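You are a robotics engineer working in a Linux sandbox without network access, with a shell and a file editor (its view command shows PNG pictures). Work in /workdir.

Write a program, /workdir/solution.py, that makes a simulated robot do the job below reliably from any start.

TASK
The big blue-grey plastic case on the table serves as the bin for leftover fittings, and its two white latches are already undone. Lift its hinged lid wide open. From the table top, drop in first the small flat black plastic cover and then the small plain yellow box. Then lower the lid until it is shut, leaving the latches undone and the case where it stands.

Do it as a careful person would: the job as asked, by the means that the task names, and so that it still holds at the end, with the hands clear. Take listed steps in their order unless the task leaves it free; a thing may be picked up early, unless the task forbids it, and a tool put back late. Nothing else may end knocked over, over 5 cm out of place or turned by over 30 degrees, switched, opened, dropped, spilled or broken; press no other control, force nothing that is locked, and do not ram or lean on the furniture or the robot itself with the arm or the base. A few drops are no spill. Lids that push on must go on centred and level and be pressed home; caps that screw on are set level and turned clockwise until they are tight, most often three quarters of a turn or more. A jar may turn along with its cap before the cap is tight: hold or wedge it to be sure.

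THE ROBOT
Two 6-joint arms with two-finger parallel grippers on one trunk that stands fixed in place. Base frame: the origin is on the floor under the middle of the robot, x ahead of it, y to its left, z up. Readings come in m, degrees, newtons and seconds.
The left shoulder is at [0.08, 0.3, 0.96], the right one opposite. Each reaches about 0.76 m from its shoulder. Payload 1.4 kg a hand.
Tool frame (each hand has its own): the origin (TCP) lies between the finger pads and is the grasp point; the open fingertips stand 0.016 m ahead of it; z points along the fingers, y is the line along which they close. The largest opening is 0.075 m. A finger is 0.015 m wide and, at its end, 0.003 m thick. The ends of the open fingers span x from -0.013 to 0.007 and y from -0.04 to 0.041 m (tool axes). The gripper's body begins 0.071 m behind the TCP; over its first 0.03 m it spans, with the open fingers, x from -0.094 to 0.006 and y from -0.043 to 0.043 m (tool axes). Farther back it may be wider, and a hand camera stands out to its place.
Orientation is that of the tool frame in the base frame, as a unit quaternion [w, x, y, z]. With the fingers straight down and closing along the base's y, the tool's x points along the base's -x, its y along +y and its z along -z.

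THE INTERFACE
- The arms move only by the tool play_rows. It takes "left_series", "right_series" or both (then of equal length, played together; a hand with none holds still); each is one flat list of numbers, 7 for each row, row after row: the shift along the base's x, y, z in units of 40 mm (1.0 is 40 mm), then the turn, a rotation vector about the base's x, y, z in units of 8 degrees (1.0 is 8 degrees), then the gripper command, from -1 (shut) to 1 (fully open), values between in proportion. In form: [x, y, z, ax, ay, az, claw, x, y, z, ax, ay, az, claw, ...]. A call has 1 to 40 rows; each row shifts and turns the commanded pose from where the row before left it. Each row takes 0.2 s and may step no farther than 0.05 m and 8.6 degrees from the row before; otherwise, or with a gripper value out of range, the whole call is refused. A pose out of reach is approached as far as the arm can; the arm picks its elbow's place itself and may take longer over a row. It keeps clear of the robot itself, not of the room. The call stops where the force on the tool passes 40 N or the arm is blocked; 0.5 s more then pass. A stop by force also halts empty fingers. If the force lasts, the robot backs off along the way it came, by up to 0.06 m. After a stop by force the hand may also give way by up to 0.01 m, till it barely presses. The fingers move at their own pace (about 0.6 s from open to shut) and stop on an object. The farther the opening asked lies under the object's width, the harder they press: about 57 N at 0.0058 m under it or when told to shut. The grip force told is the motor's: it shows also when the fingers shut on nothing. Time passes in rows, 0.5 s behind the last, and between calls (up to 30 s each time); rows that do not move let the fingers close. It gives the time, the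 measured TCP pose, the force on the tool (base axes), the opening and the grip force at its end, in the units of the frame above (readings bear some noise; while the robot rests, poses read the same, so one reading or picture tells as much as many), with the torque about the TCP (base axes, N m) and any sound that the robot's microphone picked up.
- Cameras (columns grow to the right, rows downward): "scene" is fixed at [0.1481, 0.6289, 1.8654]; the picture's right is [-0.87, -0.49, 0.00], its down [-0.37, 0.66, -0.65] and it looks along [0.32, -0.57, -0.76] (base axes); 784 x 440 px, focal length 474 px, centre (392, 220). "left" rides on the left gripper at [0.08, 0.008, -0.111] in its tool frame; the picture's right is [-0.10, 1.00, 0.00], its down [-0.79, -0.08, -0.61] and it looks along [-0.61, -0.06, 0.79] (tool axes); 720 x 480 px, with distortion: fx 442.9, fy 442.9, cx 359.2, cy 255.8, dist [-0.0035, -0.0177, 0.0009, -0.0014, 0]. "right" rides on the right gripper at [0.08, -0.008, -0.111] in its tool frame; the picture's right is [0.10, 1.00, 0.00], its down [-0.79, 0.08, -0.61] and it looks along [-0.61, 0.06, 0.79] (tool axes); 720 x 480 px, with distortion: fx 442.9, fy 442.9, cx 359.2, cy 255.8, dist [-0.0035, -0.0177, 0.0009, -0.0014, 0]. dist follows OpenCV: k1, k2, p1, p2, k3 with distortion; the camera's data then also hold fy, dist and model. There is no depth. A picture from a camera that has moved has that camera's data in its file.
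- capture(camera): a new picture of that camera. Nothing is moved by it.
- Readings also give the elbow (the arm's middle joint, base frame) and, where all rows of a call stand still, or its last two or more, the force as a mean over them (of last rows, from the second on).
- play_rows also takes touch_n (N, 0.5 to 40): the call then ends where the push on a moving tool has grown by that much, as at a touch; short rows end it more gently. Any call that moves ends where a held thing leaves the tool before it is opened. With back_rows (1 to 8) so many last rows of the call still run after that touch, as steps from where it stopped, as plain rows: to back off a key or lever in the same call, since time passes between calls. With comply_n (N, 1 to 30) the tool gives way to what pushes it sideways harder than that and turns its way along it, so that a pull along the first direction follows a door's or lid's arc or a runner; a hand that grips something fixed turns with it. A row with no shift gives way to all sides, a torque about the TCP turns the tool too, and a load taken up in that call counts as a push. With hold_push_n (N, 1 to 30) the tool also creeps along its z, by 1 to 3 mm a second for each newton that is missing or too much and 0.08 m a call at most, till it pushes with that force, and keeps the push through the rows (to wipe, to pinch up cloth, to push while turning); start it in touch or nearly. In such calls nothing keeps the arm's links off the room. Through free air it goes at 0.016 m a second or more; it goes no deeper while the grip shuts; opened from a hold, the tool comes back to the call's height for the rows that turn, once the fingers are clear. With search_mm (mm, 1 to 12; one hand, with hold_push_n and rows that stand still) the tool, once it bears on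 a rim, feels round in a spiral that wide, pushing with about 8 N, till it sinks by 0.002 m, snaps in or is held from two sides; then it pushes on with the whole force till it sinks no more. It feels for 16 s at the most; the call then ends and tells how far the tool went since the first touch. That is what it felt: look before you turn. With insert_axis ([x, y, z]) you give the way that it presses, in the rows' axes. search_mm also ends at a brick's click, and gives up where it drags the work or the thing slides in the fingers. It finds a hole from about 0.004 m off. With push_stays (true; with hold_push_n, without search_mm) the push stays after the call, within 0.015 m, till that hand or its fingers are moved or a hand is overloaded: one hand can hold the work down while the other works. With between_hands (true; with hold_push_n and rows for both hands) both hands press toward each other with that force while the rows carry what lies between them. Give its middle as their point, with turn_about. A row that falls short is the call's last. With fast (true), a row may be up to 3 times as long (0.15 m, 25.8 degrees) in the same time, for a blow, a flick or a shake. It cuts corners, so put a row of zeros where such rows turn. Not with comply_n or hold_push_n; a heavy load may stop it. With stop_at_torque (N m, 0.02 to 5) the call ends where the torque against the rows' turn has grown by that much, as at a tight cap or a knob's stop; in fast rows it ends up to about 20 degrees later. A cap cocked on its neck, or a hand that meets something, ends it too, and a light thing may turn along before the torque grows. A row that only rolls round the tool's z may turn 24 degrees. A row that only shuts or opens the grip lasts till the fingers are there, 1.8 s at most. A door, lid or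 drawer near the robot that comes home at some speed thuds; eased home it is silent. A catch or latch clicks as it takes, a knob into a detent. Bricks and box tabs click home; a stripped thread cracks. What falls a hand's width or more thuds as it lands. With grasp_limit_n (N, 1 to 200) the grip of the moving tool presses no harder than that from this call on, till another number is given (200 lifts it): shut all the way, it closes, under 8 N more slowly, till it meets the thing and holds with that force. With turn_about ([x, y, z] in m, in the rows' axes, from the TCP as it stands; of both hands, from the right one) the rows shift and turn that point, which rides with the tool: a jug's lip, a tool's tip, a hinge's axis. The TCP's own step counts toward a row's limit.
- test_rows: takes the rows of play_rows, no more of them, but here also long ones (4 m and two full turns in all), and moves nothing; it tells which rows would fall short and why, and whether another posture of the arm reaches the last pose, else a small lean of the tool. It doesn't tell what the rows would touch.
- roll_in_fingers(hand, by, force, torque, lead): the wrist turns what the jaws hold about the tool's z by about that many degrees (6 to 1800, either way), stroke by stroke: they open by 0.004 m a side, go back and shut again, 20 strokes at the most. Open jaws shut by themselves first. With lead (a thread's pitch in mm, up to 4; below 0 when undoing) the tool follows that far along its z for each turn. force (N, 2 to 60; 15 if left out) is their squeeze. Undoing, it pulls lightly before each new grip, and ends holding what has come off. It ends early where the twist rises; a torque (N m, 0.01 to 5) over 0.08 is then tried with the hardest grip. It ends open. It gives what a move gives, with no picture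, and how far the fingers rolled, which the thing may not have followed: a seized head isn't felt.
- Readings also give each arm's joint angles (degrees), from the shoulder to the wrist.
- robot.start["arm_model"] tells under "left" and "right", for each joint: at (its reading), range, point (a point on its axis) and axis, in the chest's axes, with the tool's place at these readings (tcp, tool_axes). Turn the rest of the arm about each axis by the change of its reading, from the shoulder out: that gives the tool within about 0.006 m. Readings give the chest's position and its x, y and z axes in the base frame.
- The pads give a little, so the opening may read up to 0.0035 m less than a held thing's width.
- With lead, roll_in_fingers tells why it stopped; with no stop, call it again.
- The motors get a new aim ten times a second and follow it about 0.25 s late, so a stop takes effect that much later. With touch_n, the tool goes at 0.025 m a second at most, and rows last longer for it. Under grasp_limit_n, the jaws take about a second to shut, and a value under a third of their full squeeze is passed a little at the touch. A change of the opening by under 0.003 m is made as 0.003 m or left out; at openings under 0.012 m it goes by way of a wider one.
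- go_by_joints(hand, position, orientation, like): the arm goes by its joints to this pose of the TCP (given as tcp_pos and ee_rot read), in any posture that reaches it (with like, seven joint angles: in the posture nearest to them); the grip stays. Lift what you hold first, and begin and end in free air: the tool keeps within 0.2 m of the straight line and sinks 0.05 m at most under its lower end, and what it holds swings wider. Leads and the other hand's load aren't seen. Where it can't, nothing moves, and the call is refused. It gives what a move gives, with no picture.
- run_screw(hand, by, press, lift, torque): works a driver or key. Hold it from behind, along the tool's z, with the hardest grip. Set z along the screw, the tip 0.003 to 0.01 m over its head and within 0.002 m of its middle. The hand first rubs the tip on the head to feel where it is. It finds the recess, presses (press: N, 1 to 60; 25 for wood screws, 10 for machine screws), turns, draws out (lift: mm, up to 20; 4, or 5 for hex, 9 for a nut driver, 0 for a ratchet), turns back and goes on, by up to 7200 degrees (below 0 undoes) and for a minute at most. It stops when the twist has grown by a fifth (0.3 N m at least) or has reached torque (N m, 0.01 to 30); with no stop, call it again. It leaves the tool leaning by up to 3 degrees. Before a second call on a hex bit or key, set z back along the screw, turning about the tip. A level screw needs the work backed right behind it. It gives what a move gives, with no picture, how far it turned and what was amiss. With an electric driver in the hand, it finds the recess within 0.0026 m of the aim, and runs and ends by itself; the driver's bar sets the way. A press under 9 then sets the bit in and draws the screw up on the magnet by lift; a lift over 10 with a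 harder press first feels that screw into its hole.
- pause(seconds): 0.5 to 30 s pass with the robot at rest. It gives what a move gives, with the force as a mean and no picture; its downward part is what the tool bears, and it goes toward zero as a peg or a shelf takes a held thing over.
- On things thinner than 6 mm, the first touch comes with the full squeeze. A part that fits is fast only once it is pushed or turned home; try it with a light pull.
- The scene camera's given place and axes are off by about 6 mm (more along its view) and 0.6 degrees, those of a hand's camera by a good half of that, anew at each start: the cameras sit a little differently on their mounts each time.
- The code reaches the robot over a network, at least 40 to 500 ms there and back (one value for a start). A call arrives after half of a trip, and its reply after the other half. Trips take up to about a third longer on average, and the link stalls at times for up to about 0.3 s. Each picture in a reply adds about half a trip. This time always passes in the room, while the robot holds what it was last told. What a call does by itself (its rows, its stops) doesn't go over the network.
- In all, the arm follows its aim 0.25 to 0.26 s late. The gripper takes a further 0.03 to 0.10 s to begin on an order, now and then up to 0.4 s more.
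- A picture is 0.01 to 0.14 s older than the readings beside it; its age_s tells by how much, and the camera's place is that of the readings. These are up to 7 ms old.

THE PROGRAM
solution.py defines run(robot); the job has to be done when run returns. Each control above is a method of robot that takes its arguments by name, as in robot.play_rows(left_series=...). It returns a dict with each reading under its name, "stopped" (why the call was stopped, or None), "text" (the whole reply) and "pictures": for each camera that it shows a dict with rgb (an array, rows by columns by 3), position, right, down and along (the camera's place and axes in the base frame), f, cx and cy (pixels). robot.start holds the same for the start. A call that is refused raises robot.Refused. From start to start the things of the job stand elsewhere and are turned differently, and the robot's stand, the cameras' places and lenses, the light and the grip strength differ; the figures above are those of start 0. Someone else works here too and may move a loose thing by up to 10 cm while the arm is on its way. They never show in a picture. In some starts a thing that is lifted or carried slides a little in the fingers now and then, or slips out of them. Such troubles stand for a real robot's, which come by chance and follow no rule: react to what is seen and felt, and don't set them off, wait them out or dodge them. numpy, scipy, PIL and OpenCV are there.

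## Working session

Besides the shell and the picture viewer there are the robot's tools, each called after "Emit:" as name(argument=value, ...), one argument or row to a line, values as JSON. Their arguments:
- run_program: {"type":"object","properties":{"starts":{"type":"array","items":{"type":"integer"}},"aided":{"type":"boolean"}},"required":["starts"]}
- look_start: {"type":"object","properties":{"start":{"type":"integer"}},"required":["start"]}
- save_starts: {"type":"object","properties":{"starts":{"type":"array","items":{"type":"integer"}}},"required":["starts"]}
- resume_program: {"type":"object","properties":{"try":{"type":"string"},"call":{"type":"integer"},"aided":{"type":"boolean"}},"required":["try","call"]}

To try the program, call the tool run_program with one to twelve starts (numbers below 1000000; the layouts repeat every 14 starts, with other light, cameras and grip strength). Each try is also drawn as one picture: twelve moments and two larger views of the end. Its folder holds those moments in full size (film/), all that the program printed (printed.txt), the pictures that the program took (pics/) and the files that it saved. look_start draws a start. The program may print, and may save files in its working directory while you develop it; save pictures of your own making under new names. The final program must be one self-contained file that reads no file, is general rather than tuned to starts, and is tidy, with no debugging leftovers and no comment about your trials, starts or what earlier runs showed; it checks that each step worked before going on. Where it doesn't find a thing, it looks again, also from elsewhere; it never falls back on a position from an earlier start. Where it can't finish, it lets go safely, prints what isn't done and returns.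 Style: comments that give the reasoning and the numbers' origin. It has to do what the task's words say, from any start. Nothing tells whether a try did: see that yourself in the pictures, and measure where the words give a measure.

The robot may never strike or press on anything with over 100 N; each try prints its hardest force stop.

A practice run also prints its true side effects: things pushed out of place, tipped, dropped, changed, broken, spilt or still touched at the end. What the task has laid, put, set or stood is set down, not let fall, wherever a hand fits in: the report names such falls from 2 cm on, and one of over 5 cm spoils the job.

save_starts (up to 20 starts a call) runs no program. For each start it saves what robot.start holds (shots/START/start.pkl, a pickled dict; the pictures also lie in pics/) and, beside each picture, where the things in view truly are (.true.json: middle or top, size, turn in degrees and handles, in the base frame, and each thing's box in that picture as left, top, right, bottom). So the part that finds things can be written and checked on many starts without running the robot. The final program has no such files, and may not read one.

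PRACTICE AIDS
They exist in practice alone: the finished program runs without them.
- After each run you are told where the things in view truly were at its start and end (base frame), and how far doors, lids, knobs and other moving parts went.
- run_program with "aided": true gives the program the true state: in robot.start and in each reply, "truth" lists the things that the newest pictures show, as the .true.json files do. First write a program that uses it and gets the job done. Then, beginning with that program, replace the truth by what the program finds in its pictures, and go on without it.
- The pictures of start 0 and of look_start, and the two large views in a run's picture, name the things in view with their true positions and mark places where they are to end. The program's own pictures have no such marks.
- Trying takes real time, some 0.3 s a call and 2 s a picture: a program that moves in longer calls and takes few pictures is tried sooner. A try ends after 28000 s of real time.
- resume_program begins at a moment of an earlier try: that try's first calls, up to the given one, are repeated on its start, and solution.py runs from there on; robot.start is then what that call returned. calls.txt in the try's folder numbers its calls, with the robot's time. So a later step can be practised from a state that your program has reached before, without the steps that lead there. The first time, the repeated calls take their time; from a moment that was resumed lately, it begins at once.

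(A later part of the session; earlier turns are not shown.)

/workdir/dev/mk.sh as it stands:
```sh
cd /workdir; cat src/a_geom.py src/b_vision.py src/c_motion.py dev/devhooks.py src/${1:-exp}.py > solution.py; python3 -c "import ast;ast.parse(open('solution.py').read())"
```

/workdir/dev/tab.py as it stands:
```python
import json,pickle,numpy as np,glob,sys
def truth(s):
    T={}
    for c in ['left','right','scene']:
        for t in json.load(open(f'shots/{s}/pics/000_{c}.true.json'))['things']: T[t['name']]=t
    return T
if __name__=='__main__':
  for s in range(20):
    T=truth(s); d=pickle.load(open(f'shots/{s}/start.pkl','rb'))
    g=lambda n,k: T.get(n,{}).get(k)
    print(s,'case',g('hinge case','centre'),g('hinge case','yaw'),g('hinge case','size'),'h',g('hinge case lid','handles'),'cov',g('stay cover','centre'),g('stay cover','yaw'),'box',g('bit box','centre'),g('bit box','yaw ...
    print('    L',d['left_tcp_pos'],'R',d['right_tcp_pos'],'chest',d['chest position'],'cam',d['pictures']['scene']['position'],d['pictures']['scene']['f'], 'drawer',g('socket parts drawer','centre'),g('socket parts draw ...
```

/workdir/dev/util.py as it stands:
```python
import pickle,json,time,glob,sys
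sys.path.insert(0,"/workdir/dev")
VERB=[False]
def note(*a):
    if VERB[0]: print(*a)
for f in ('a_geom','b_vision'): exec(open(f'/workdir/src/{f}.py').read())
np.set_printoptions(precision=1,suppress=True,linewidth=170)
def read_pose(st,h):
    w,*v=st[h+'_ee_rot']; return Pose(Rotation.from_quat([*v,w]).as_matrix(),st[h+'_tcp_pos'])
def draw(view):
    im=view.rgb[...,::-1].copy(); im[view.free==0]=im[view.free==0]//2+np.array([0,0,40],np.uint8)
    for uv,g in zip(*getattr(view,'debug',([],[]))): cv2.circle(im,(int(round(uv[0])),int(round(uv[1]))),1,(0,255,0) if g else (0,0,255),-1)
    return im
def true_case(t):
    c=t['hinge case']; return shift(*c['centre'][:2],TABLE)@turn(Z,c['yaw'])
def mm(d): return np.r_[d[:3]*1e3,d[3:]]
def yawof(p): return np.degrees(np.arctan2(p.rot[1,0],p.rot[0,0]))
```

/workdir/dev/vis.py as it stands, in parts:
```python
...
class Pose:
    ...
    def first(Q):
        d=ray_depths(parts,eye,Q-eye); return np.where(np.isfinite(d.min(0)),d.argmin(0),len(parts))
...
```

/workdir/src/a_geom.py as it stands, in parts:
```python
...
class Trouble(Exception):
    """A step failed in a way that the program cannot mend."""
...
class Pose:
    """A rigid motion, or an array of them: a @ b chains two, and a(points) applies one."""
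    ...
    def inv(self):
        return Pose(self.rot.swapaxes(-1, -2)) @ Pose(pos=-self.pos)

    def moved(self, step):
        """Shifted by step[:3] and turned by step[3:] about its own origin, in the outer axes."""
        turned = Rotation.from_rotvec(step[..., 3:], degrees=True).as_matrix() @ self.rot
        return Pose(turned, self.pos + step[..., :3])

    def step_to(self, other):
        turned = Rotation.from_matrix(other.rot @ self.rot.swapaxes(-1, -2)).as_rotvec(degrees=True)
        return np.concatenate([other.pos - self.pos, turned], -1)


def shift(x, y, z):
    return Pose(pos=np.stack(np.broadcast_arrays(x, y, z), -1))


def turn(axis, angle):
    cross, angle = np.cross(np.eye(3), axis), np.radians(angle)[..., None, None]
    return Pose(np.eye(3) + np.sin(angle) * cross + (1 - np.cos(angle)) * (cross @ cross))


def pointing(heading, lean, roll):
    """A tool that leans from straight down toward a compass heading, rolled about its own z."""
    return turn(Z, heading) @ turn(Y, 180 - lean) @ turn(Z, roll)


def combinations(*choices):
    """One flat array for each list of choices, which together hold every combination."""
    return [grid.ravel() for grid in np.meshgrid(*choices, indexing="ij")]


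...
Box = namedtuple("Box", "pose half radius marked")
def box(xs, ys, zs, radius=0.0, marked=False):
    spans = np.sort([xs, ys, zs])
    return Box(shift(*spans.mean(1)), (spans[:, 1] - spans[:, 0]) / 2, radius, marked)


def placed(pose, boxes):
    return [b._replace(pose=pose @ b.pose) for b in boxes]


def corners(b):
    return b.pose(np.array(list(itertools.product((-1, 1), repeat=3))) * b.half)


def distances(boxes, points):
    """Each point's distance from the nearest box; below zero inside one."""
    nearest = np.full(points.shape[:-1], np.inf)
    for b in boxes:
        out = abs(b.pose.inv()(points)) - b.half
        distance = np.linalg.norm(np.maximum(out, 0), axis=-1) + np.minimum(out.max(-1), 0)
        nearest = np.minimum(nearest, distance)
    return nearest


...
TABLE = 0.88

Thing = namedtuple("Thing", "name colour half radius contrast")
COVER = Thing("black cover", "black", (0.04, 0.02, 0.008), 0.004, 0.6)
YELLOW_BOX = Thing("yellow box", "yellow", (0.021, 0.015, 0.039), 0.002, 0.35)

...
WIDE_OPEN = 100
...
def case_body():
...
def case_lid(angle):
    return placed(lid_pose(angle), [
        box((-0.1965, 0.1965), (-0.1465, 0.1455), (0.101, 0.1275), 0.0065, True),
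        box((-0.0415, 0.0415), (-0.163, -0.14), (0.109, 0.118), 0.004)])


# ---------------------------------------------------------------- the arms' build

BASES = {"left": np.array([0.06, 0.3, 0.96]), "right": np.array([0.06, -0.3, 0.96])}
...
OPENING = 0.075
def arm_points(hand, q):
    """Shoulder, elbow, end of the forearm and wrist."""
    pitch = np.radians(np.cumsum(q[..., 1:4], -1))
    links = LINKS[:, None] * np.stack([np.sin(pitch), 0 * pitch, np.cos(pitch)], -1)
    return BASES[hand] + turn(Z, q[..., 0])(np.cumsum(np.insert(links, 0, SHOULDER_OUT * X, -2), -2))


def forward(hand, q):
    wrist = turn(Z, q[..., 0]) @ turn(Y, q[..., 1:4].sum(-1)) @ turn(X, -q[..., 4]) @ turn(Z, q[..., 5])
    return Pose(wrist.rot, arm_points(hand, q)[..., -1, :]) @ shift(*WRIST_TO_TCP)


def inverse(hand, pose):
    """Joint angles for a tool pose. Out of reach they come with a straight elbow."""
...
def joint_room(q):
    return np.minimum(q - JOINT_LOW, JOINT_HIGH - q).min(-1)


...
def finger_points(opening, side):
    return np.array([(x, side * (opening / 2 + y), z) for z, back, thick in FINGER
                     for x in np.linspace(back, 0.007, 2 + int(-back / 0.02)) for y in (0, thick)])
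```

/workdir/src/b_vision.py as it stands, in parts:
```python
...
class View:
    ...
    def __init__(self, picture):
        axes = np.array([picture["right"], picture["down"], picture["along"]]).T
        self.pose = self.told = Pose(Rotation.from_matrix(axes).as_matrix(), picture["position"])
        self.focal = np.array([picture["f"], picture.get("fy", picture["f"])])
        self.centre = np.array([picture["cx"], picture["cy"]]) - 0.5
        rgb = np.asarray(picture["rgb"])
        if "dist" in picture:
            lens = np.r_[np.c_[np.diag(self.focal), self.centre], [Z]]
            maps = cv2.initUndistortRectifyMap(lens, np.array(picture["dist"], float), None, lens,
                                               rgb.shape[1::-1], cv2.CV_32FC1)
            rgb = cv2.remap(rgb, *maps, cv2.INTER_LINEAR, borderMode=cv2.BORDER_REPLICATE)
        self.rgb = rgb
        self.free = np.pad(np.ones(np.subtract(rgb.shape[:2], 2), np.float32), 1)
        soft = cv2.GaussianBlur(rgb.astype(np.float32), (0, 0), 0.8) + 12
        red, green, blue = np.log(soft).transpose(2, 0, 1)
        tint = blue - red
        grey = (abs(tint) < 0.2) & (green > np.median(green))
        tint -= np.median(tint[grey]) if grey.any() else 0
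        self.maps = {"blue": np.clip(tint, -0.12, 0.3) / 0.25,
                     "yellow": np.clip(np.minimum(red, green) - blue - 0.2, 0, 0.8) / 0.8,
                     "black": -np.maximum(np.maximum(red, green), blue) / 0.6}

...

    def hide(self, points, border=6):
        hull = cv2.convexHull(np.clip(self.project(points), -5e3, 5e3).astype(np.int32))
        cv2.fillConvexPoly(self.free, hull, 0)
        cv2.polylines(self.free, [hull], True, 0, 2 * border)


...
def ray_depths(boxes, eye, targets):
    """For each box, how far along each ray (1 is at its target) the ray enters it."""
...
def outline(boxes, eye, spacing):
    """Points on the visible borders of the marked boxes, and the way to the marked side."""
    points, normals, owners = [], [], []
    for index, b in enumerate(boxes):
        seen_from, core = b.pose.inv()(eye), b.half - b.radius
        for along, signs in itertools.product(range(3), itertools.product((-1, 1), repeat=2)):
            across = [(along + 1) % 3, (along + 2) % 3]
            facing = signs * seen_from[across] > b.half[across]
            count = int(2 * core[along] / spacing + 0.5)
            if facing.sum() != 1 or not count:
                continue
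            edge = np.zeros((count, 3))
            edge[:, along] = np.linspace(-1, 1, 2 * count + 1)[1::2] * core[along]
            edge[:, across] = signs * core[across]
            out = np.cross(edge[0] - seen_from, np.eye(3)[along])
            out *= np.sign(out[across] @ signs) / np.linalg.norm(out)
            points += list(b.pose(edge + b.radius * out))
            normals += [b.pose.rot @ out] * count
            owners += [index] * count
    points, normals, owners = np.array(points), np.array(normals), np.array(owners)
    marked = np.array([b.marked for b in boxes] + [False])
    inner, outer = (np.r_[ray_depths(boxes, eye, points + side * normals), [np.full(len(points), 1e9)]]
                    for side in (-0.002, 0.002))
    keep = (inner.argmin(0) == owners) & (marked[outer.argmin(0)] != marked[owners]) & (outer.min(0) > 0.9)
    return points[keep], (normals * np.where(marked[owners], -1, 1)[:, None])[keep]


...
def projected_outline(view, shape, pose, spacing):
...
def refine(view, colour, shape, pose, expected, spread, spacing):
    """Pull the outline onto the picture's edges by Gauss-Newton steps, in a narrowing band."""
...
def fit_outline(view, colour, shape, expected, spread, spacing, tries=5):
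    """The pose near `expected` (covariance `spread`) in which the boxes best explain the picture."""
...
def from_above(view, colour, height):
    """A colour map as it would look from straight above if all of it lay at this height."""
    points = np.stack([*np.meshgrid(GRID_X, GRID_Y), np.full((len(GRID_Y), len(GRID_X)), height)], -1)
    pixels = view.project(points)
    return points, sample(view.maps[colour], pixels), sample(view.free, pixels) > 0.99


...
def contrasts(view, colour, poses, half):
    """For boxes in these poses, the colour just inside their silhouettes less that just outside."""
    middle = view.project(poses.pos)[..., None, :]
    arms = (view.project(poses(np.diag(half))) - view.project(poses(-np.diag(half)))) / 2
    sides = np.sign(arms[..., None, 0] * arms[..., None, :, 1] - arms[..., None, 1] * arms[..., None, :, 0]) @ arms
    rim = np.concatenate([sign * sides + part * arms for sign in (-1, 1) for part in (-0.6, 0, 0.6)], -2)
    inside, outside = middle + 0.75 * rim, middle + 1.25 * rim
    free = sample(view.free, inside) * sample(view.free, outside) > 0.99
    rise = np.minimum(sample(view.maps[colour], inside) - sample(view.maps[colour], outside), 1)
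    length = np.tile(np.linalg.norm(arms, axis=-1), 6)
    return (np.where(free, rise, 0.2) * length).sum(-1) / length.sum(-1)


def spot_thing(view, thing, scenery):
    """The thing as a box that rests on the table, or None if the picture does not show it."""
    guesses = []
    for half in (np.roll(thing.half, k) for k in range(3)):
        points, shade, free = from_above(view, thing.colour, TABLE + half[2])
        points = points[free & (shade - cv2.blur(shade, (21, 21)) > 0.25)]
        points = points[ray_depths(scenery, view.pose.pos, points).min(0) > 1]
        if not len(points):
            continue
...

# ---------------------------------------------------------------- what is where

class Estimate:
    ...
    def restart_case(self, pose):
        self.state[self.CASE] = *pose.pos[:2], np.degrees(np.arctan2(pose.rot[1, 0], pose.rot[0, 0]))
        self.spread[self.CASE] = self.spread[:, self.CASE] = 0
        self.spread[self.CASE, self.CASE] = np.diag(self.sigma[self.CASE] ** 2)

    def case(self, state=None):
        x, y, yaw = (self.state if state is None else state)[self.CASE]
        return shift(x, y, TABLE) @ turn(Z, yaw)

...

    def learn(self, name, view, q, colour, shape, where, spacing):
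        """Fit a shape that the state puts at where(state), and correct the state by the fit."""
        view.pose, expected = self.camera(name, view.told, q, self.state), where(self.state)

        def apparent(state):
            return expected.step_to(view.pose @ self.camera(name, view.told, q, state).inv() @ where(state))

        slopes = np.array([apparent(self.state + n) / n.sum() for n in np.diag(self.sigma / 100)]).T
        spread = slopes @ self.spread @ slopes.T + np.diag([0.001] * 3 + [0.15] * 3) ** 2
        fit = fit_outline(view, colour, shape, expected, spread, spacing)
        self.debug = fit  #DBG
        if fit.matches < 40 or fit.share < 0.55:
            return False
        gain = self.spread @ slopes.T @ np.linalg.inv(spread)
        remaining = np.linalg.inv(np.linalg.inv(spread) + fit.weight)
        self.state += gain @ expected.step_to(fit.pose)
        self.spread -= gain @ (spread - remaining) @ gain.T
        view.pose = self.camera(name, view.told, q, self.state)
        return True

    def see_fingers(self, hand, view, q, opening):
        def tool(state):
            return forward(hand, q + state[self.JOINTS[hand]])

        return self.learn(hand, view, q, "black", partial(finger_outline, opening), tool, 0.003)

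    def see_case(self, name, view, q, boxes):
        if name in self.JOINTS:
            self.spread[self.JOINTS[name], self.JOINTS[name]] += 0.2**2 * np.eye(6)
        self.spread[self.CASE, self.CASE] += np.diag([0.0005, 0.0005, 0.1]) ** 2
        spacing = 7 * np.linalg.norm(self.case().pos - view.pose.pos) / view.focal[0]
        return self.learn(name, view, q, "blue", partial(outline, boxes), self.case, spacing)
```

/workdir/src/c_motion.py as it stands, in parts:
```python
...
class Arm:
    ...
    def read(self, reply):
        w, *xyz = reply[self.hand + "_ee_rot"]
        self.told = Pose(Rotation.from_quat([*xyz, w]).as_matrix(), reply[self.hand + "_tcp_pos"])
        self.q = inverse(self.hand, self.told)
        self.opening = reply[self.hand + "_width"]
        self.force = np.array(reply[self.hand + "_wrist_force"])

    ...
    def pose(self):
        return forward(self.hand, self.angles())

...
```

View /workdir/dev/z.png

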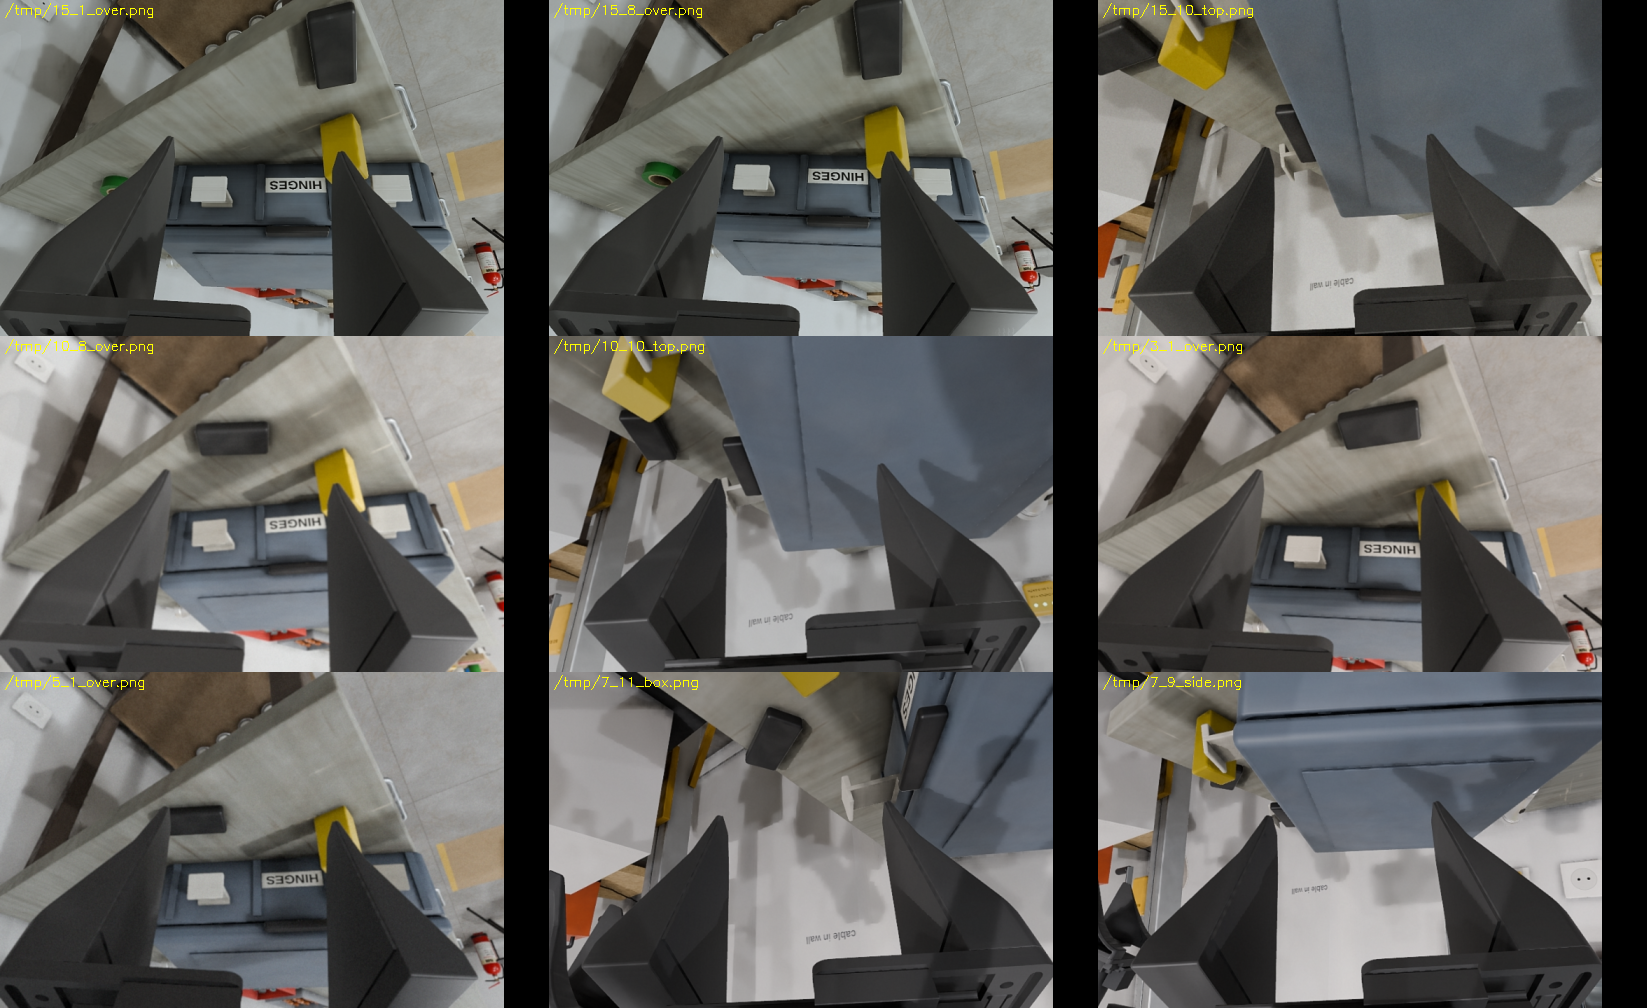

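```bash
cd /workdir && python3 - <<'E'
s=open('src/b_vision.py').read()
s=s.replace('''"black": -np.maximum(np.maximum(red, green), blue) / 0.6}''','''"black": (np.min([red, green, blue], 0) - 2 * np.max([red, green, blue], 0)) / 0.6}''')
s=s.replace('''    def hide(self, points, border=6):
        hull''','''    def hide(self, points, border=6):
        if self.pose.inv()(points)[:, 2].max() < 0.02:
            return
        hull''')
a=s.index('def spot_thing'); b=s.index('# ---------------------------------------------------------------- what is where')
s=s[:a]+'''Sighting = namedtuple("Sighting", "sure score box")


def spot_thing(view, thing, scenery):
    """The best match for the thing at rest on the table, or None if nothing looks like it."""
    guesses = []
    for half in map(np.array, thing.rests):
        points, shade, free = from_above(view, thing.colour, TABLE + half[2])
        points = points[free & (shade - cv2.blur(shade, (21, 21)) > 0.25)]
        points = points[ray_depths(scenery, view.pose.pos, points).min(0) > 1]
        if not len(points):
            continue
        index, yaw = combinations(range(len(points)), range(0, 180, 15))
        poses = Pose(pos=points[index]) @ turn(Z, yaw)
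        score = contrasts(view, thing.colour, poses, half)
        for _ in range(3):
            best = score.argmax()
            if score[best] > 0.7 * thing.contrast:
                guesses.append((score[best], Box(poses[best], half, thing.radius, True)))
            score[np.linalg.norm(poses.pos - poses.pos[best], axis=1) < 0.04] = -np.inf
    sightings = [examine(view, thing, guess) for _, guess in sorted(guesses, key=lambda pair: -pair[0])[:5]]
    return max(sightings, key=lambda seen: (seen.sure, seen.score), default=None)


def examine(view, thing, guess):
    """Fit the thing's outline near a guess, and judge whether that really is the thing."""
    shape = partial(outline, [guess._replace(pose=Pose())])
    spread = np.diag([0.006, 0.006, 0.004, 0.7, 0.7, 12]) ** 2
    fit = fit_outline(view, thing.colour, shape, guess.pose, spread, 0.003, tries=3)
    whole = fit.matches / len(projected_outline(view, shape, fit.pose, 0.003)[0])
    contrast = contrasts(view, thing.colour, fit.pose, guess.half)
    note("   cand", thing.name, guess.half * 1e3, fit.pose.pos * 1e3, round(yaw_of(fit.pose)), fit.matches, round(fit.share, 2), round(whole, 2), round(contrast, 2))  #DBG
    view.fits = getattr(view, "fits", []) + [(whole + contrast, view.debug)]  #DBG
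    return Sighting(whole >= 0.75 and contrast >= thing.contrast, whole + contrast,
                    guess._replace(pose=Pose(pos=fit.pose.pos) @ turn(Z, yaw_of(fit.pose))))


'''+s[b:]
s=s.replace("np.degrees(np.arctan2(pose.rot[1, 0], pose.rot[0, 0]))","yaw_of(pose)")
s=s.replace('''    def learn(self, name, view, q, colour, shape, where, spacing):
        """Fit a shape that the state puts at where(state), and correct the state by the fit."""
        view.pose, expected = self.camera(name, view.told, q, self.state), where(self.state)

        def apparent(state):
            return expected.step_to(view.pose @ self.camera(name, view.told, q, state).inv() @ where(state))

        slopes = np.array([apparent(self.state + n) / n.sum() for n in np.diag(self.sigma / 100)]).T
        spread = slopes @ self.spread @ slopes.T + np.diag([0.001] * 3 + [0.15] * 3) ** 2
        fit = fit_outline(view, colour, shape, expected, spread, spacing)
        self.debug = fit  #DBG
        if fit.matches < 40 or fit.share < 0.55:
            return False
''','''    def learn(self, name, view, q, colour, shapes, where, spacing):
        """Fit shapes that the state puts at where(state), and correct the state by the best fit.

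        Returns that shape's key, or None if none of them fits."""
        view.pose, expected = self.camera(name, view.told, q, self.state), where(self.state)

        def apparent(state):
            return expected.step_to(view.pose @ self.camera(name, view.told, q, state).inv() @ where(state))

        slopes = np.array([apparent(self.state + n) / n.sum() for n in np.diag(self.sigma / 100)]).T
        spread = slopes @ self.spread @ slopes.T + np.diag([0.001] * 3 + [0.15] * 3) ** 2
        fits = {key: fit_outline(view, colour, shape, expected, spread, spacing, 5 if len(shapes) == 1 else 1)
                for key, shape in shapes.items()}
        best = max(fits, key=lambda key: fits[key].matches * fits[key].share)
        fit = fits[best]
        note("   fits", name, colour, {round(float(k), 1): (f.matches, round(float(f.share), 2)) for k, f in fits.items()})  #DBG
        refine(view, colour, shapes[best], fit.pose, expected, spread, spacing)  #DBG
        if fit.matches < 40 or fit.share < 0.55:
            return None
''')
s=s.replace('''        view.pose = self.camera(name, view.told, q, self.state)
        return True
''','''        view.pose = self.camera(name, view.told, q, self.state)
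        return best
''')
s=s.replace('''"black", partial(finger_outline, opening), tool, 0.003)''','''"black", {0: partial(finger_outline, opening)}, tool, 0.003) is not None''')
s=s.replace("def see_case(self, name, view, q, boxes):","def see_case(self, name, view, q, lid_angles):")
s=s.replace('''        return self.learn(name, view, q, "blue", partial(outline, boxes), self.case, spacing)''','''        shapes = {angle: partial(outline, case_body() + case_lid(angle)) for angle in lid_angles}
        return self.learn(name, view, q, "blue", shapes, self.case, spacing)''')
s=s.replace('''    points, normals, owners = np.array(points), np.array(normals), np.array(owners)
''','''    points, normals, owners = np.array(points), np.array(normals), np.array(owners)
''')
s=s.replace("rise, 0.2) * length","rise, 0.1) * length")
open('src/b_vision.py','w').write(s)
s=open('src/a_geom.py').read()
s=s.replace('''Thing = namedtuple("Thing", "name colour half radius contrast")
COVER = Thing("black cover", "black", (0.04, 0.02, 0.008), 0.004, 0.6)
YELLOW_BOX = Thing("yellow box", "yellow", (0.021, 0.015, 0.039), 0.002, 0.35)''','''Thing = namedtuple("Thing", "name colour rests radius contrast")
COVER = Thing("black cover", "black", ((0.04, 0.02, 0.008), (0.04, 0.008, 0.02)), 0.004, 0.6)
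YELLOW_BOX = Thing("yellow box", "yellow",
                   ((0.021, 0.015, 0.039), (0.039, 0.021, 0.015), (0.039, 0.015, 0.021)), 0.002, 0.35)''')
s=s.replace('''def combinations(''','''def yaw_of(pose):
    return np.degrees(np.arctan2(pose.rot[1, 0], pose.rot[0, 0]))


def combinations(''')
s=s.replace('''# ---------------------------------------------------------------- the arms' build''','''CONTENTS = 0.025


def open_case():
    """The open case as obstacles: four walls round the layer of loose fittings, latches and lid."""
    walls = [box((side * 0.187, side * 0.195), (-0.1455, 0.1455), (0, 0.1)) for side in (-1, 1)]
    walls += [box((-0.195, 0.195), (side * 0.1375, side * 0.1455), (0, 0.1)) for side in (-1, 1)]
    return walls + case_body()[1:] + case_lid(WIDE_OPEN)


def layer(height):
    """The table with all that is lower than this on it."""
    return box((0, 2), (-2, 2), (0, TABLE + height))


# ---------------------------------------------------------------- the arms' build''')
open('src/a_geom.py','w').write(s)
E
cat > src/c_plan.py <<'E'


# ---------------------------------------------------------------- planning

CAMERA = np.array([0.08, 0, -0.111])
SIGHT = np.array([-0.37, 0, 0.93])
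FINGERTIP = 0.016
TRAVEL = 0.125


def hand_points(opening):
    """Points on the surface of fingers, gripper body and camera, in the tool's axes."""
    body = itertools.product(np.linspace(-0.094, 0.006, 5), (-0.045, 0, 0.045), (-0.071, -0.1))
    camera = CAMERA + 0.02 * np.r_[np.eye(3), -np.eye(3), [(-1.5, 0, 0), (-3, 0, 0)]]
    return np.vstack([finger_points(opening, -1), finger_points(opening, 1), list(body), camera])


def surface(b):
    """Points on a box: its corners and the middles of its edges and faces."""
    return b.pose(np.array(list(itertools.product((-1, 0, 1), repeat=3))) * b.half)


def link_ends(hand, q):
    return np.concatenate([arm_points(hand, q), forward(hand, q)([(-0.044, 0, -0.12)])], -2)


def clearance(hand, q, points, obstacles):
    """The least distance from the obstacles of the arm's links and of these points of the tool."""
    ends = link_ends(hand, q)
    links = np.concatenate(np.linspace(ends[..., 1:-1, :], ends[..., 2:, :], 7), -2)
    return np.minimum(distances(obstacles, forward(hand, q)(points)).min(-1),
                      distances(obstacles, links).min(-1) - 0.045)


def between(start, end, step):
    """Joint angles on the way from start to end, so many degrees apart at most."""
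    return np.linspace(start, end, int(abs(end - start).max() / step) + 2)[1:]


def straight(start, end):
    """Poses on the straight way from start to end, 1 cm and 3 degrees apart at most."""
    step = start.step_to(end)
    count = int(max(np.linalg.norm(step[:3]) / 0.01, np.linalg.norm(step[3:]) / 3)) + 1
    return start.moved(np.linspace(0 * step, step, count + 1)[1:])


def route(hand, start, end, points, obstacles):
    """Joint angles to pass on a free way from start to end: direct, or round by one more place."""
    wanted = min(0.02, *clearance(hand, np.array([start, end]), points, obstacles)) - 0.003
    if clearance(hand, between(start, end, 2), points, obstacles).min() >= wanted:
        return [end]
    rng = np.random.default_rng(0)
    count = 3000
    vias = (start + (end - start) * rng.uniform(0, 1, (count, 1))
            + rng.normal(0, 1, (count, 6)) * rng.uniform(3, 30, (count, 1)))
    vias = vias[joint_room(vias) > 0]
    vias = vias[clearance(hand, vias, points, obstacles) >= wanted]
    detour = np.linalg.norm(vias - start, axis=1) + np.linalg.norm(vias - end, axis=1)
    for via in vias[detour.argsort()]:
        path = np.r_[between(start, via, 2), between(via, end, 2)]
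        if clearance(hand, path, points, obstacles).min() >= wanted:
            return [via, end]
    raise Trouble(f"there is no free way for the {hand} arm")


def raised(hand, q, points):
    """The arm swung up about its shoulder alone, until these points are at the height of travel."""
    for _ in range(3):
        tool = forward(hand, q)
        lacking = np.maximum(TABLE + TRAVEL - tool(points)[..., 2].min(-1), 0)
        reach = np.linalg.norm((tool.pos - BASES[hand])[..., :2], axis=-1)
        q = q - np.degrees(lacking / reach)[..., None] * np.eye(6)[1]
    return q


def way_out(hand, poses, back, points):
    """Joint angles from each pose back along the fingers, and then up to the height of travel."""
    near = [inverse(hand, poses @ shift(0, 0, -part * back)) for part in (0, 0.5, 1)]
    return np.stack(near + list(np.linspace(near[-1], raised(hand, near[-1], points), 5)[1:]), -2)


def tightness(hand, ways, points, obstacles):
    """A cost, in metres, for ways that pass near obstacles or joint limits; infinite if too near."""
    room = joint_room(ways).min(-1)
    free = clearance(hand, ways, points, obstacles).min(-1)
    cost = 2 * np.maximum(0.022 - free, 0) + 0.002 * np.maximum(5 - room, 0)
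    return np.where((free > 0.005) & (room > 0), cost, np.inf)


def wrist_turns(hand, targets, lean, side, roll):
    """Tool orientations by the wrist's own three turns, for an arm that points at the targets."""
    x, y, _ = np.moveaxis(targets - BASES[hand], -1, 0)
    return pointing(np.degrees(np.arctan2(y, x)), lean, 0) @ turn(X, side) @ turn(Z, roll)


def viewpoint(hand, target, obstacles, rng):
    """A cost and joint angles from which the hand's camera sees the target, clear of its fingers."""
    lean, side, roll, distance = rng.uniform((0, -40, -90, 0.24), (60, 40, 90, 0.32), (1500, 4)).T
    tools = wrist_turns(hand, target, lean, side, roll)
    sight = tools(SIGHT)
    eyes = target - distance[:, None] * sight
    q = inverse(hand, Pose(tools.rot, eyes - tools(CAMERA)))
    fine = joint_room(q) > 3
    fine &= clearance(hand, q, hand_points(OPENING), obstacles + [layer(0.1)]) > 0.02
    blocked = sum(ray_depths(obstacles, target + aside, eyes).min(0) < 1 for aside in 0.03 * np.r_[[X, Y, -X, -Y]])
    elevation = np.degrees(np.arcsin(-sight[:, 2]))
    cost = np.where(fine, abs(elevation - 70) + 0.1 * (abs(side) + abs(roll)) + 20 * blocked, np.inf)
    cost += rng.uniform(0, 10, len(cost))
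    return cost.min(), q[cost.argmin()]


Grasp = namedtuple("Grasp", "cost hand pose width opening way")
Spot = namedtuple("Spot", "cost way middle")
PINCH = np.array([-0.003, 0, 0.008])


def grasps(hand, thing, obstacles):
    """The ways in which this hand can pinch a box that rests on the table, best first."""
    tilt, side, yaw = combinations(range(-60, 61, 10), (-8, -4, 0, 4, 8), (0, 180))
    ground = thing.pose.pos[2] - thing.half[2]
    point = thing.pose(max(thing.half[2] - 0.028, 0) * Z)
    found = []
    for across, width in ((0, 2 * thing.half[1]), (90, 2 * thing.half[0])):
        opening = width + 0.03
        if opening > OPENING:
            continue
        points = hand_points(opening)
        turned = thing.pose @ turn(Z, yaw + across) @ turn(X, side) @ pointing(0, tilt, 0)
        poses = Pose(turned.rot, point) @ shift(*-PINCH)
        poses = shift(0, 0, np.maximum(ground + 0.002 - poses(points)[..., 2].min(-1), 0)) @ poses
        back = FINGERTIP - poses.inv()(corners(thing))[..., 2].min(-1) + 0.015
        ways = way_out(hand, poses, back, points)
        cost = tightness(hand, ways, points, obstacles) + 0.002 * abs(side) + 0.0002 * abs(tilt)
        cost[clearance(hand, ways[:, 0], points[points[:, 2] < -0.03], [layer(0)]) < 0.012] = np.inf
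        found += [Grasp(cost[i], hand, poses[i], width, opening, ways[i]) for i in np.flatnonzero(cost < np.inf)]
    return sorted(found, key=lambda grasp: grasp.cost)


def spot_in_case(hand, held, width, case, obstacles):
    """Where in the case to let go of a box held like this, so that it has the least way to fall."""
    rng = np.random.default_rng(0)
    points = np.vstack([hand_points(width + RELEASE), surface(held)])
    low, high = np.array([(-0.15, -0.1, -10, -55, -115, 0), (0.15, 0.1, 60, 55, 115, 0.03)])
    trials, best = rng.uniform(low, high, (6000, 6)), None
    for _ in range(3):
        u, v, lean, side, roll, gap = trials.T
        targets = case(np.c_[u, v, 0 * u])
        tools = Pose(wrist_turns(hand, targets, lean, side, roll).rot, targets)
        tools = shift(0, 0, TABLE + CONTENTS + 0.003 + gap - tools(points)[..., 2].min(-1)) @ tools
        middles = tools(held.pose.pos)
        cost = middles[:, 2] - TABLE - CONTENTS - held.half.min()
        order = cost.argsort()
        order = order[joint_room(inverse(hand, tools[order])) > 0]
        order = order[clearance(hand, inverse(hand, tools[order]), points[::4], obstacles) > 0.005][:200]
        if not len(order):
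            break
        ways = way_out(hand, tools[order], 0.035, points)
        cost = cost[order] + tightness(hand, ways, points, obstacles)
        best = Spot(cost.min(), ways[cost.argmin()], middles[order][cost.argmin()])
        elite = trials[order[cost.argsort()[:5]]]
        nearby = np.repeat(elite, 60, 0) + 0.05 * (high - low) * rng.normal(size=(60 * len(elite), 6))
        trials = np.clip(np.r_[elite, nearby], low, high)
    return best or Spot(np.inf, None, None)


RELEASE = 0.016
E
cat > dev/t_plan.py <<'E'
exec(open('/workdir/dev/util.py').read()); exec(open('/workdir/src/c_plan.py').read())
from tab import truth
for s in map(int,sys.argv[1].split(',')):
    T=truth(s); C=true_case(T); obs=placed(C,open_case())
    B={n:Box(shift(*T[n]['centre'])@turn(Z,T[n]['yaw']),np.array(T[n]['size'])/2,0,True) for n in('stay cover','bit box')}
    for n,b in B.items():
        o=obs+([B['bit box']] if n=='stay cover' else [])
        for h in BASES:
            t=time.time(); G=grasps(h,b,o); res=[]; t1=time.time()
            G=[g for g in G if g.cost<G[0].cost+.02][:12]
            for g in G:
                sp=spot_in_case(h,b._replace(pose=g.pose.inv()@b.pose),g.width,C,obs); res.append((g.cost+sp.cost,g,sp))
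            if not res: print(s,n,h,'no grasp'); continue
            c,g,sp=min(res,key=lambda r:r[0])
            print(s,n[-5:],h[0],len(G),f'{g.cost*1e3:.0f}+{sp.cost*1e3:.0f}','w',g.width,'z',g.pose.rot[:,2]*10,'q',g.way[0].round(),*(['| at',C.inv()(sp.middle)*100,sp.way[0].round()] if sp.way is not None else []),f'{t1-t:.1f} {time.time()-t1:.1f}')
E
python3 dev/t_plan.py 0,1,3,5,7,10
```

```text
0 cover l 6 10+4 w 0.04 z [ 7.6 -0.7 -6.4] q [-66.  55.  37.  58.  42. -49.] | at [6.6 2.1 3.7] [-25.  48.  45.  42.  24. -22.] 0.1 4.7
0 cover r 12 0+19 w 0.04 z [  0.  -0. -10.] q [17. 26. 78. 76. -0. 22.] | at [-6.5 -0.8  5.2] [ 46.  48.  42.  52.   6. -96.] 0.1 8.3
0 t box l 3 25+22 w 0.042 z [ 0.7 -3.4 -9.4] q [-45.  45.  38.  80. -11.  44.] | at [-3.7 -6.8  6.2] [ -8.  33.  77.  46. -47. -94.] 0.2 2.3
0 t box r 12 10+14 w 0.042 z [-0.   6.4 -7.7] q [ 15.  21.  92.  55.  38. 110.] | at [ 2.  -1.4  5.3] [ 44.  58.  26.  51. -33.  43.] 0.2 8.1
1 stay cover left no grasp
1 cover r 12 2+25 w 0.04 z [ 0.5  1.7 -9.8] q [ 31.  21.  84.  68.   7. -41.] | at [-6.1  4.6  5.8] [ 47.  61.  31.  33.  16. -94.] 0.1 8.0
1 t box l 4 18+21 w 0.042 z [ 0.  -3.4 -9.4] q [-40.  39.  48.  80. -15.  49.] | at [ 3.9 -6.5  6.1] [ -6.  49.  49.  63. -46. -95.] 0.2 3.3
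1 t box r 12 6+27 w 0.042 z [ 0.   5.  -8.7] q [ 34.  29.  65.  68.  24. -52.] | at [-10.7   6.4   6.7] [ 48.  62.  27.  37.  -1. 107.] 0.2 7.9
3 cover l 9 8+3 w 0.04 z [ 6.1 -2.1 -7.7] q [-51.  54.  35.  55.  20. -25.] | at [ 1.6 -4.4  3.6] [-19.  44.  49.  47.  -1.   2.] 0.1 7.0
3 cover r 12 10+42 w 0.04 z [ 7.2 -2.5 -6.4] q [ 33.  17. 100.  27. -37.  39.] | at [-4.3 -4.9  5.6] [ 38.  58.  27.  43.  16. -14.] 0.1 4.1
3 t box l 4 35+21 w 0.042 z [ 1.3 -3.4 -9.3] q [-38.  43.  42.  76. -11.  52.] | at [-0.9 -5.6  6.1] [ -2.  47.  53.  58. -47. -96.] 0.2 2.8
3 t box r 12 10+34 w 0.042 z [ 0.   7.7 -6.4] q [ 25.  32.  68.  53.  44. -55.] | at [-3.1 -4.1  7.4] [ 39.  52.  37.  31.  12. -15.] 0.2 5.9
5 stay cover left no grasp
5 stay cover right no grasp
5 t box l 3 25+22 w 0.042 z [ 0.7 -3.4 -9.4] q [-45.  45.  38.  80. -11.  44.] | at [-3.7 -6.8  6.2] [ -8.  33.  77.  46. -47. -94.] 0.2 2.2
5 t box r 12 10+14 w 0.042 z [-0.   6.4 -7.7] q [ 15.  21.  92.  55.  38. 110.] | at [ 2.  -1.4  5.3] [ 44.  58.  26.  51. -33.  43.] 0.2 7.8
7 stay cover left no grasp
7 cover r 10 18+20 w 0.04 z [ 0.5  2.2 -9.8] q [13. 45. 48. 81. 12. 77.] | at [-10.8   5.5   5.3] [ 50.  62.  28.  37.  -6. 101.] 0.1 5.9
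7 t box l 4 18+21 w 0.042 z [ 0.  -3.4 -9.4] q [-40.  39.  48.  80. -15.  49.] | at [ 3.9 -6.5  6.1] [ -6.  49.  49.  63. -46. -95.] 0.2 2.9
7 t box r 12 6+27 w 0.042 z [ 0.   5.  -8.7] q [ 34.  29.  65.  68.  24. -52.] | at [-10.7   6.4   6.7] [ 48.  62.  27.  37.  -1. 107.] 0.2 7.6
10 cover l 10 33+3 w 0.04 z [ 5.2 -3.8 -7.7] q [-42.  39.  63.  38.   4.  -5.] | at [3.4 5.  3.6] [ -4.  42.  51.  49. -13.  16.] 0.1 8.2
10 cover r 7 5+51 w 0.04 z [ 2.8 -2.  -9.4] q [ 31.  45.  45.  81. -18.  65.] | at [-1.3 -4.5  8.4] [44. 55. 28. 41.  4. -6.] 0.1 3.4
10 t box l 4 10+24 w 0.042 z [ 0.7 -1.7 -9.8] q [-39.  34.  55.  81.  -5.  51.] | at [-0.3  6.1  6.4] [-14.  23.  89.  10.  35. -17.] 0.2 3.3
10 t box r 12 12+35 w 0.042 z [ 0.   8.7 -5. ] q [ 31.  23.  89.  26.  48. -40.] | at [-0.4 -4.4  7.3] [ 41.  55.  33.  33.  17. -10.] 0.2 6.4
```

```bash
cd /workdir && python3 - <<'E'
s=open('src/c_plan.py').read()
a=s.index('def tightness'); b=s.index('def wrist_turns')
s=s[:a]+'''def tightness(hand, ways, points, obstacles):
    """A cost, in metres, for ways that pass near obstacles or joint limits; over 1 if too near."""
    room = joint_room(ways).min(-1)
    free = np.zeros(len(ways))
    free[room > -5] = clearance(hand, ways[room > -5], points, obstacles).min(-1)
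    cost = 2 * np.maximum(0.022 - free, 0) + 0.002 * np.maximum(5 - room, 0)
    return cost + (free < 0.005) + (room < 0)


def cheapest(cost, low, high, count):
    """Random search in a box of parameters, each round nearer to the best of the round before."""
    rng = np.random.default_rng(0)
    trials = rng.uniform(low, high, (count, len(low)))
    for scale in (0.12, 0.08, 0.05, 0.03):
        elite = trials[cost(trials).argsort()[:6]]
        nearby = np.repeat(elite, 25, 0) + scale * np.subtract(high, low) * rng.normal(size=(150, len(low)))
        trials = np.clip(np.r_[elite, nearby], low, high)
    return trials[[cost(trials).argmin()]]


'''+s[b:]
a=s.index('Grasp = namedtuple')
s=s[:a]+'''Grasp = namedtuple("Grasp", "cost hand pose width way")
Spot = namedtuple("Spot", "cost way middle")
PINCH = np.array([-0.003, 0, 0.008])
SLACK = 0.026
RELEASE = 0.016


def grasps(hand, thing, obstacles):
    """For each pair of sides of a box on the table and each way round, this hand's best pinch."""
    found = []
    for yaw in (0, 90, 180, 270):
        length, width, height = 2 * abs(turn(Z, yaw)(thing.half))
        if width + SLACK > OPENING:
            continue
        points = hand_points(width + SLACK)

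        def plan(trials):
            tilt, side, twist, along = trials.T
            poses = (thing.pose @ turn(Z, yaw) @ shift(along, 0, max(height / 2 - 0.028, 0))
                     @ turn(Z, twist) @ turn(X, side) @ pointing(0, tilt, 0) @ shift(*-PINCH))
            tips = poses(points)[..., 2].min(-1) - (thing.pose.pos[2] - height / 2)
            poses = shift(0, 0, np.maximum(0.002 - tips, 0)) @ poses
            back = FINGERTIP + 0.015 - poses.inv()(corners(thing))[..., 2].min(-1)
            ways = way_out(hand, poses, np.minimum(back, 0.06), points)
            cost = tightness(hand, ways, points, obstacles) + abs(trials) @ (0.0002, 0.003, 0.001, 0.6)
            cost += poses(points[points[:, 2] < -0.03])[..., 2].min(-1) < TABLE + 0.012
            return cost, poses, ways

        limits = np.array([65, 10, 12, max(length / 2 - 0.016, 0)])
        cost, poses, ways = plan(cheapest(lambda trials: plan(trials)[0], -limits, limits, 500))
        if cost[0] < 1:
            found.append(Grasp(cost[0], hand, poses[0], width, ways[0]))
    return found


def spot_in_case(hand, held, width, case, obstacles):
    """Where in the case to let go of a box held like this, so that it has the least way to fall."""
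    points = np.vstack([hand_points(width + RELEASE), surface(held)])

    def plan(trials):
        u, v, lean, side, roll, gap = trials.T
        targets = case(np.c_[u, v, 0 * u])
        tools = Pose(wrist_turns(hand, targets, lean, side, roll).rot, targets)
        tools = shift(0, 0, TABLE + CONTENTS + 0.003 + gap - tools(points)[..., 2].min(-1)) @ tools
        middles, ways = tools(held.pose.pos), way_out(hand, tools, 0.035, points)
        fall = middles[:, 2] - TABLE - CONTENTS - held.half.min()
        return fall + tightness(hand, ways, points, obstacles), ways, middles

    low, high = (-0.14, -0.09, -10, -55, -115, 0), (0.14, 0.09, 65, 55, 115, 0.06)
    return Spot(*(each[0] for each in plan(cheapest(lambda trials: plan(trials)[0], low, high, 2000))))
'''
open('src/c_plan.py','w').write(s)
s=open('src/a_geom.py').read()
s=s.replace('''    nearest = np.full(points.shape[:-1], np.inf)
    for b in boxes:
        out = abs(b.pose.inv()(points)) - b.half
        distance = np.linalg.norm(np.maximum(out, 0), axis=-1) + np.minimum(out.max(-1), 0)
        nearest = np.minimum(nearest, distance)
    return nearest
''','''    columns = np.ascontiguousarray(points.reshape(-1, 3).T)
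    nearest = np.inf
    for b in boxes:
        out = abs(b.pose.rot.T @ (columns - b.pose.pos[:, None])) - b.half[:, None]
        nearest = np.minimum(nearest, np.linalg.norm(np.maximum(out, 0), axis=0) + np.minimum(out.max(0), 0))
    return nearest.reshape(points.shape[:-1])
''')
open('src/a_geom.py','w').write(s)
E
cat > dev/t_plan.py <<'E'
exec(open('/workdir/dev/util.py').read()); exec(open('/workdir/src/c_plan.py').read())
from tab import truth
for s in map(int,sys.argv[1].split(',')):
    T=truth(s); C=true_case(T); obs=placed(C,open_case())
    B={n:Box(shift(*T[n]['centre'])@turn(Z,T[n]['yaw']),np.array(T[n]['size'])/2,0,True) for n in('stay cover','bit box')}
    for n,b in B.items():
        if len(sys.argv)>2 and n!='stay cover': continue
        o=obs+([B['bit box']] if n=='stay cover' else [])
        for h in BASES:
            t=time.time(); G=grasps(h,b,o); res=[]; t1=time.time()
            for g in G:
                sp=spot_in_case(h,b._replace(pose=g.pose.inv()@b.pose),g.width,C,obs); res.append((g.cost+sp.cost,g,sp))
            if not res: print(s,n,h,'no grasp'); continue
            c,g,sp=min(res,key=lambda r:r[0])
            print(s,n[-5:],h[0],len(G),f'{g.cost*1e3:.0f}+{sp.cost*1e3:.0f}','w',g.width,'z',g.pose.rot[:,2]*10,'q',g.way[0].round(),*(['| at',C.inv()(sp.middle)*100,sp.way[0].round()] if sp.way is not None else []),f'{t1-t:.1f} {time.time()-t1:.1f}')
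E
python3 dev/t_plan.py 0,1,3,5,7,10
```

```text
0 cover l 2 10+3 w 0.039999999999999994 z [ 7.2 -0.6 -6.9] q [-65.  58.  30.  64.  39. -50.] | at [ 5.1 -2.9  3.6] [-25.  40.  59.  35.   3.  -4.] 0.4 0.8
0 cover r 1 1+22 w 0.039999999999999994 z [ -0.2   0.  -10. ] q [16. 27. 76. 78.  1. 22.] | at [-5.6  4.   5.5] [  47.   55.   37.   43.    3. -100.] 0.2 0.2
0 t box l 1 28+20 w 0.042 z [ 0.1 -4.  -9.2] q [-43.  45.  38.  80. -16.  44.] | at [-4.7 -5.8  6. ] [ -8.  45.  49.  85. -38. -95.] 0.5 0.4
0 t box r 3 8+14 w 0.042 z [-0.2  4.1 -9.1] q [ 20.  23.  80.  69.  23. 109.] | at [1.2 3.7 5.4] [ 42.  56.  38.  27. -17.  29.] 0.5 0.6
1 cover l 2 41+4 w 0.039999999999999994 z [ 1.  -2.2 -9.7] q [-55.  53.  31.  82.  -2.  55.] | at [-9.6  6.7  3.7] [-7. 34. 57. 76.  0. 52.] 0.2 0.8
1 cover r 2 2+30 w 0.04 z [  0.2   0.6 -10. ] q [ 33.  25.  78.  74.   2. -39.] | at [-10.6   4.3   6.2] [ 51.  58.  35.  32. -13.  89.] 0.3 0.3
1 t box l 1 13+22 w 0.042 z [ 0.3 -2.9 -9.6] q [-41.  40.  45.  82. -12.  43.] | at [10.2  5.   6.2] [ -17.   38.   80.   -2.   26. -100.] 0.5 0.5
1 t box r 3 5+27 w 0.04200000000000001 z [ 0.   4.  -9.2] q [ 36.  33.  58.  75.  19. -51.] | at [-13.5   6.2   6.6] [49. 59. 37. 23.  4. 83.] 0.5 0.4
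3 cover l 1 9+3 w 0.039999999999999994 z [ 5.8 -2.1 -7.9] q [-50.  57.  30.  59.  18. -25.] | at [ 3.8 -2.9  3.6] [-17.  54.  29.  58.  -2.   2.] 0.1 0.3
3 cover r 2 2+58 w 0.039999999999999994 z [ 1.  -0.4 -9.9] q [20. 44. 48. 83. -4. 39.] | at [-9.7 -1.3  8.8] [ 49.  57.  26.  46. -22.  77.] 0.3 0.3
3 t box l 1 34+22 w 0.042 z [ 0.3 -4.4 -9. ] q [-34.  45.  38.  80. -21.  50.] | at [4.1 8.2 6.2] [-14.  39.  78.  -1.  33. -99.] 0.4 0.4
3 t box r 2 12+37 w 0.042 z [-0.4  3.6 -9.3] q [ 25.  41.  51.  81.  20. 109.] | at [-9.4  1.8  7.7] [ 48.  59.  29.  34. -16.  74.] 0.5 0.3
5 stay cover left no grasp
5 stay cover right no grasp
5 t box l 1 28+20 w 0.042 z [ 0.1 -4.  -9.2] q [-43.  45.  38.  80. -16.  44.] | at [-4.7 -5.8  6. ] [ -8.  45.  49.  85. -38. -95.] 0.6 0.5
5 t box r 3 8+14 w 0.042 z [-0.2  4.1 -9.1] q [ 20.  23.  80.  69.  23. 109.] | at [1.2 3.7 5.4] [ 42.  56.  38.  27. -17.  29.] 0.5 0.6
7 cover l 1 53+3 w 0.039999999999999994 z [ 2.4 -5.5 -8. ] q [-40.  56.  30.  60. -15.  22.] | at [ 5.2 -0.5  3.6] [-15.  43.  49.  53. -10.  14.] 0.1 0.4
7 cover r 2 13+29 w 0.039999999999999994 z [  0.4   0.4 -10. ] q [16. 48. 42. 87.  2. 82.] | at [-11.7   6.    6. ] [50. 61. 34. 27. -2. 90.] 0.3 0.3
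7 t box l 1 13+22 w 0.042 z [ 0.3 -2.9 -9.6] q [-41.  40.  45.  82. -12.  43.] | at [10.2  5.   6.2] [ -17.   38.   80.   -2.   26. -100.] 0.5 0.5
7 t box r 3 5+27 w 0.04200000000000001 z [ 0.   4.  -9.2] q [ 36.  33.  58.  75.  19. -51.] | at [-13.5   6.2   6.6] [49. 59. 37. 23.  4. 83.] 0.5 0.6
10 cover l 1 14+3 w 0.039999999999999994 z [ 4.2 -2.2 -8.8] q [-43.  53.  34.  66.   7. -13.] | at [-6.9  5.5  3.6] [ -5.  36.  55.  71.  23. -52.] 0.2 0.4
10 cover r 2 4+54 w 0.039999999999999994 z [ 2.1 -1.5 -9.7] q [ 29.  48.  40.  85. -13.  65.] | at [-11.9   0.7   8.3] [51. 60. 27. 37.  2. 79.] 0.3 0.3
10 t box l 2 8+21 w 0.042 z [ 0.2 -2.5 -9.7] q [-36.  34.  55.  81. -11.  48.] | at [ 7.3 -4.3  6.1] [  0.  42.  74.   7. -50. -62.] 0.4 1.0
10 t box r 2 5+49 w 0.04200000000000001 z [ 0.   4.  -9.2] q [ 41.  41.  44.  78.  17. -46.] | at [-10.6  -5.8   8.6] [ 56.  53.  27.  52. -16.  18.] 0.5 0.3
```

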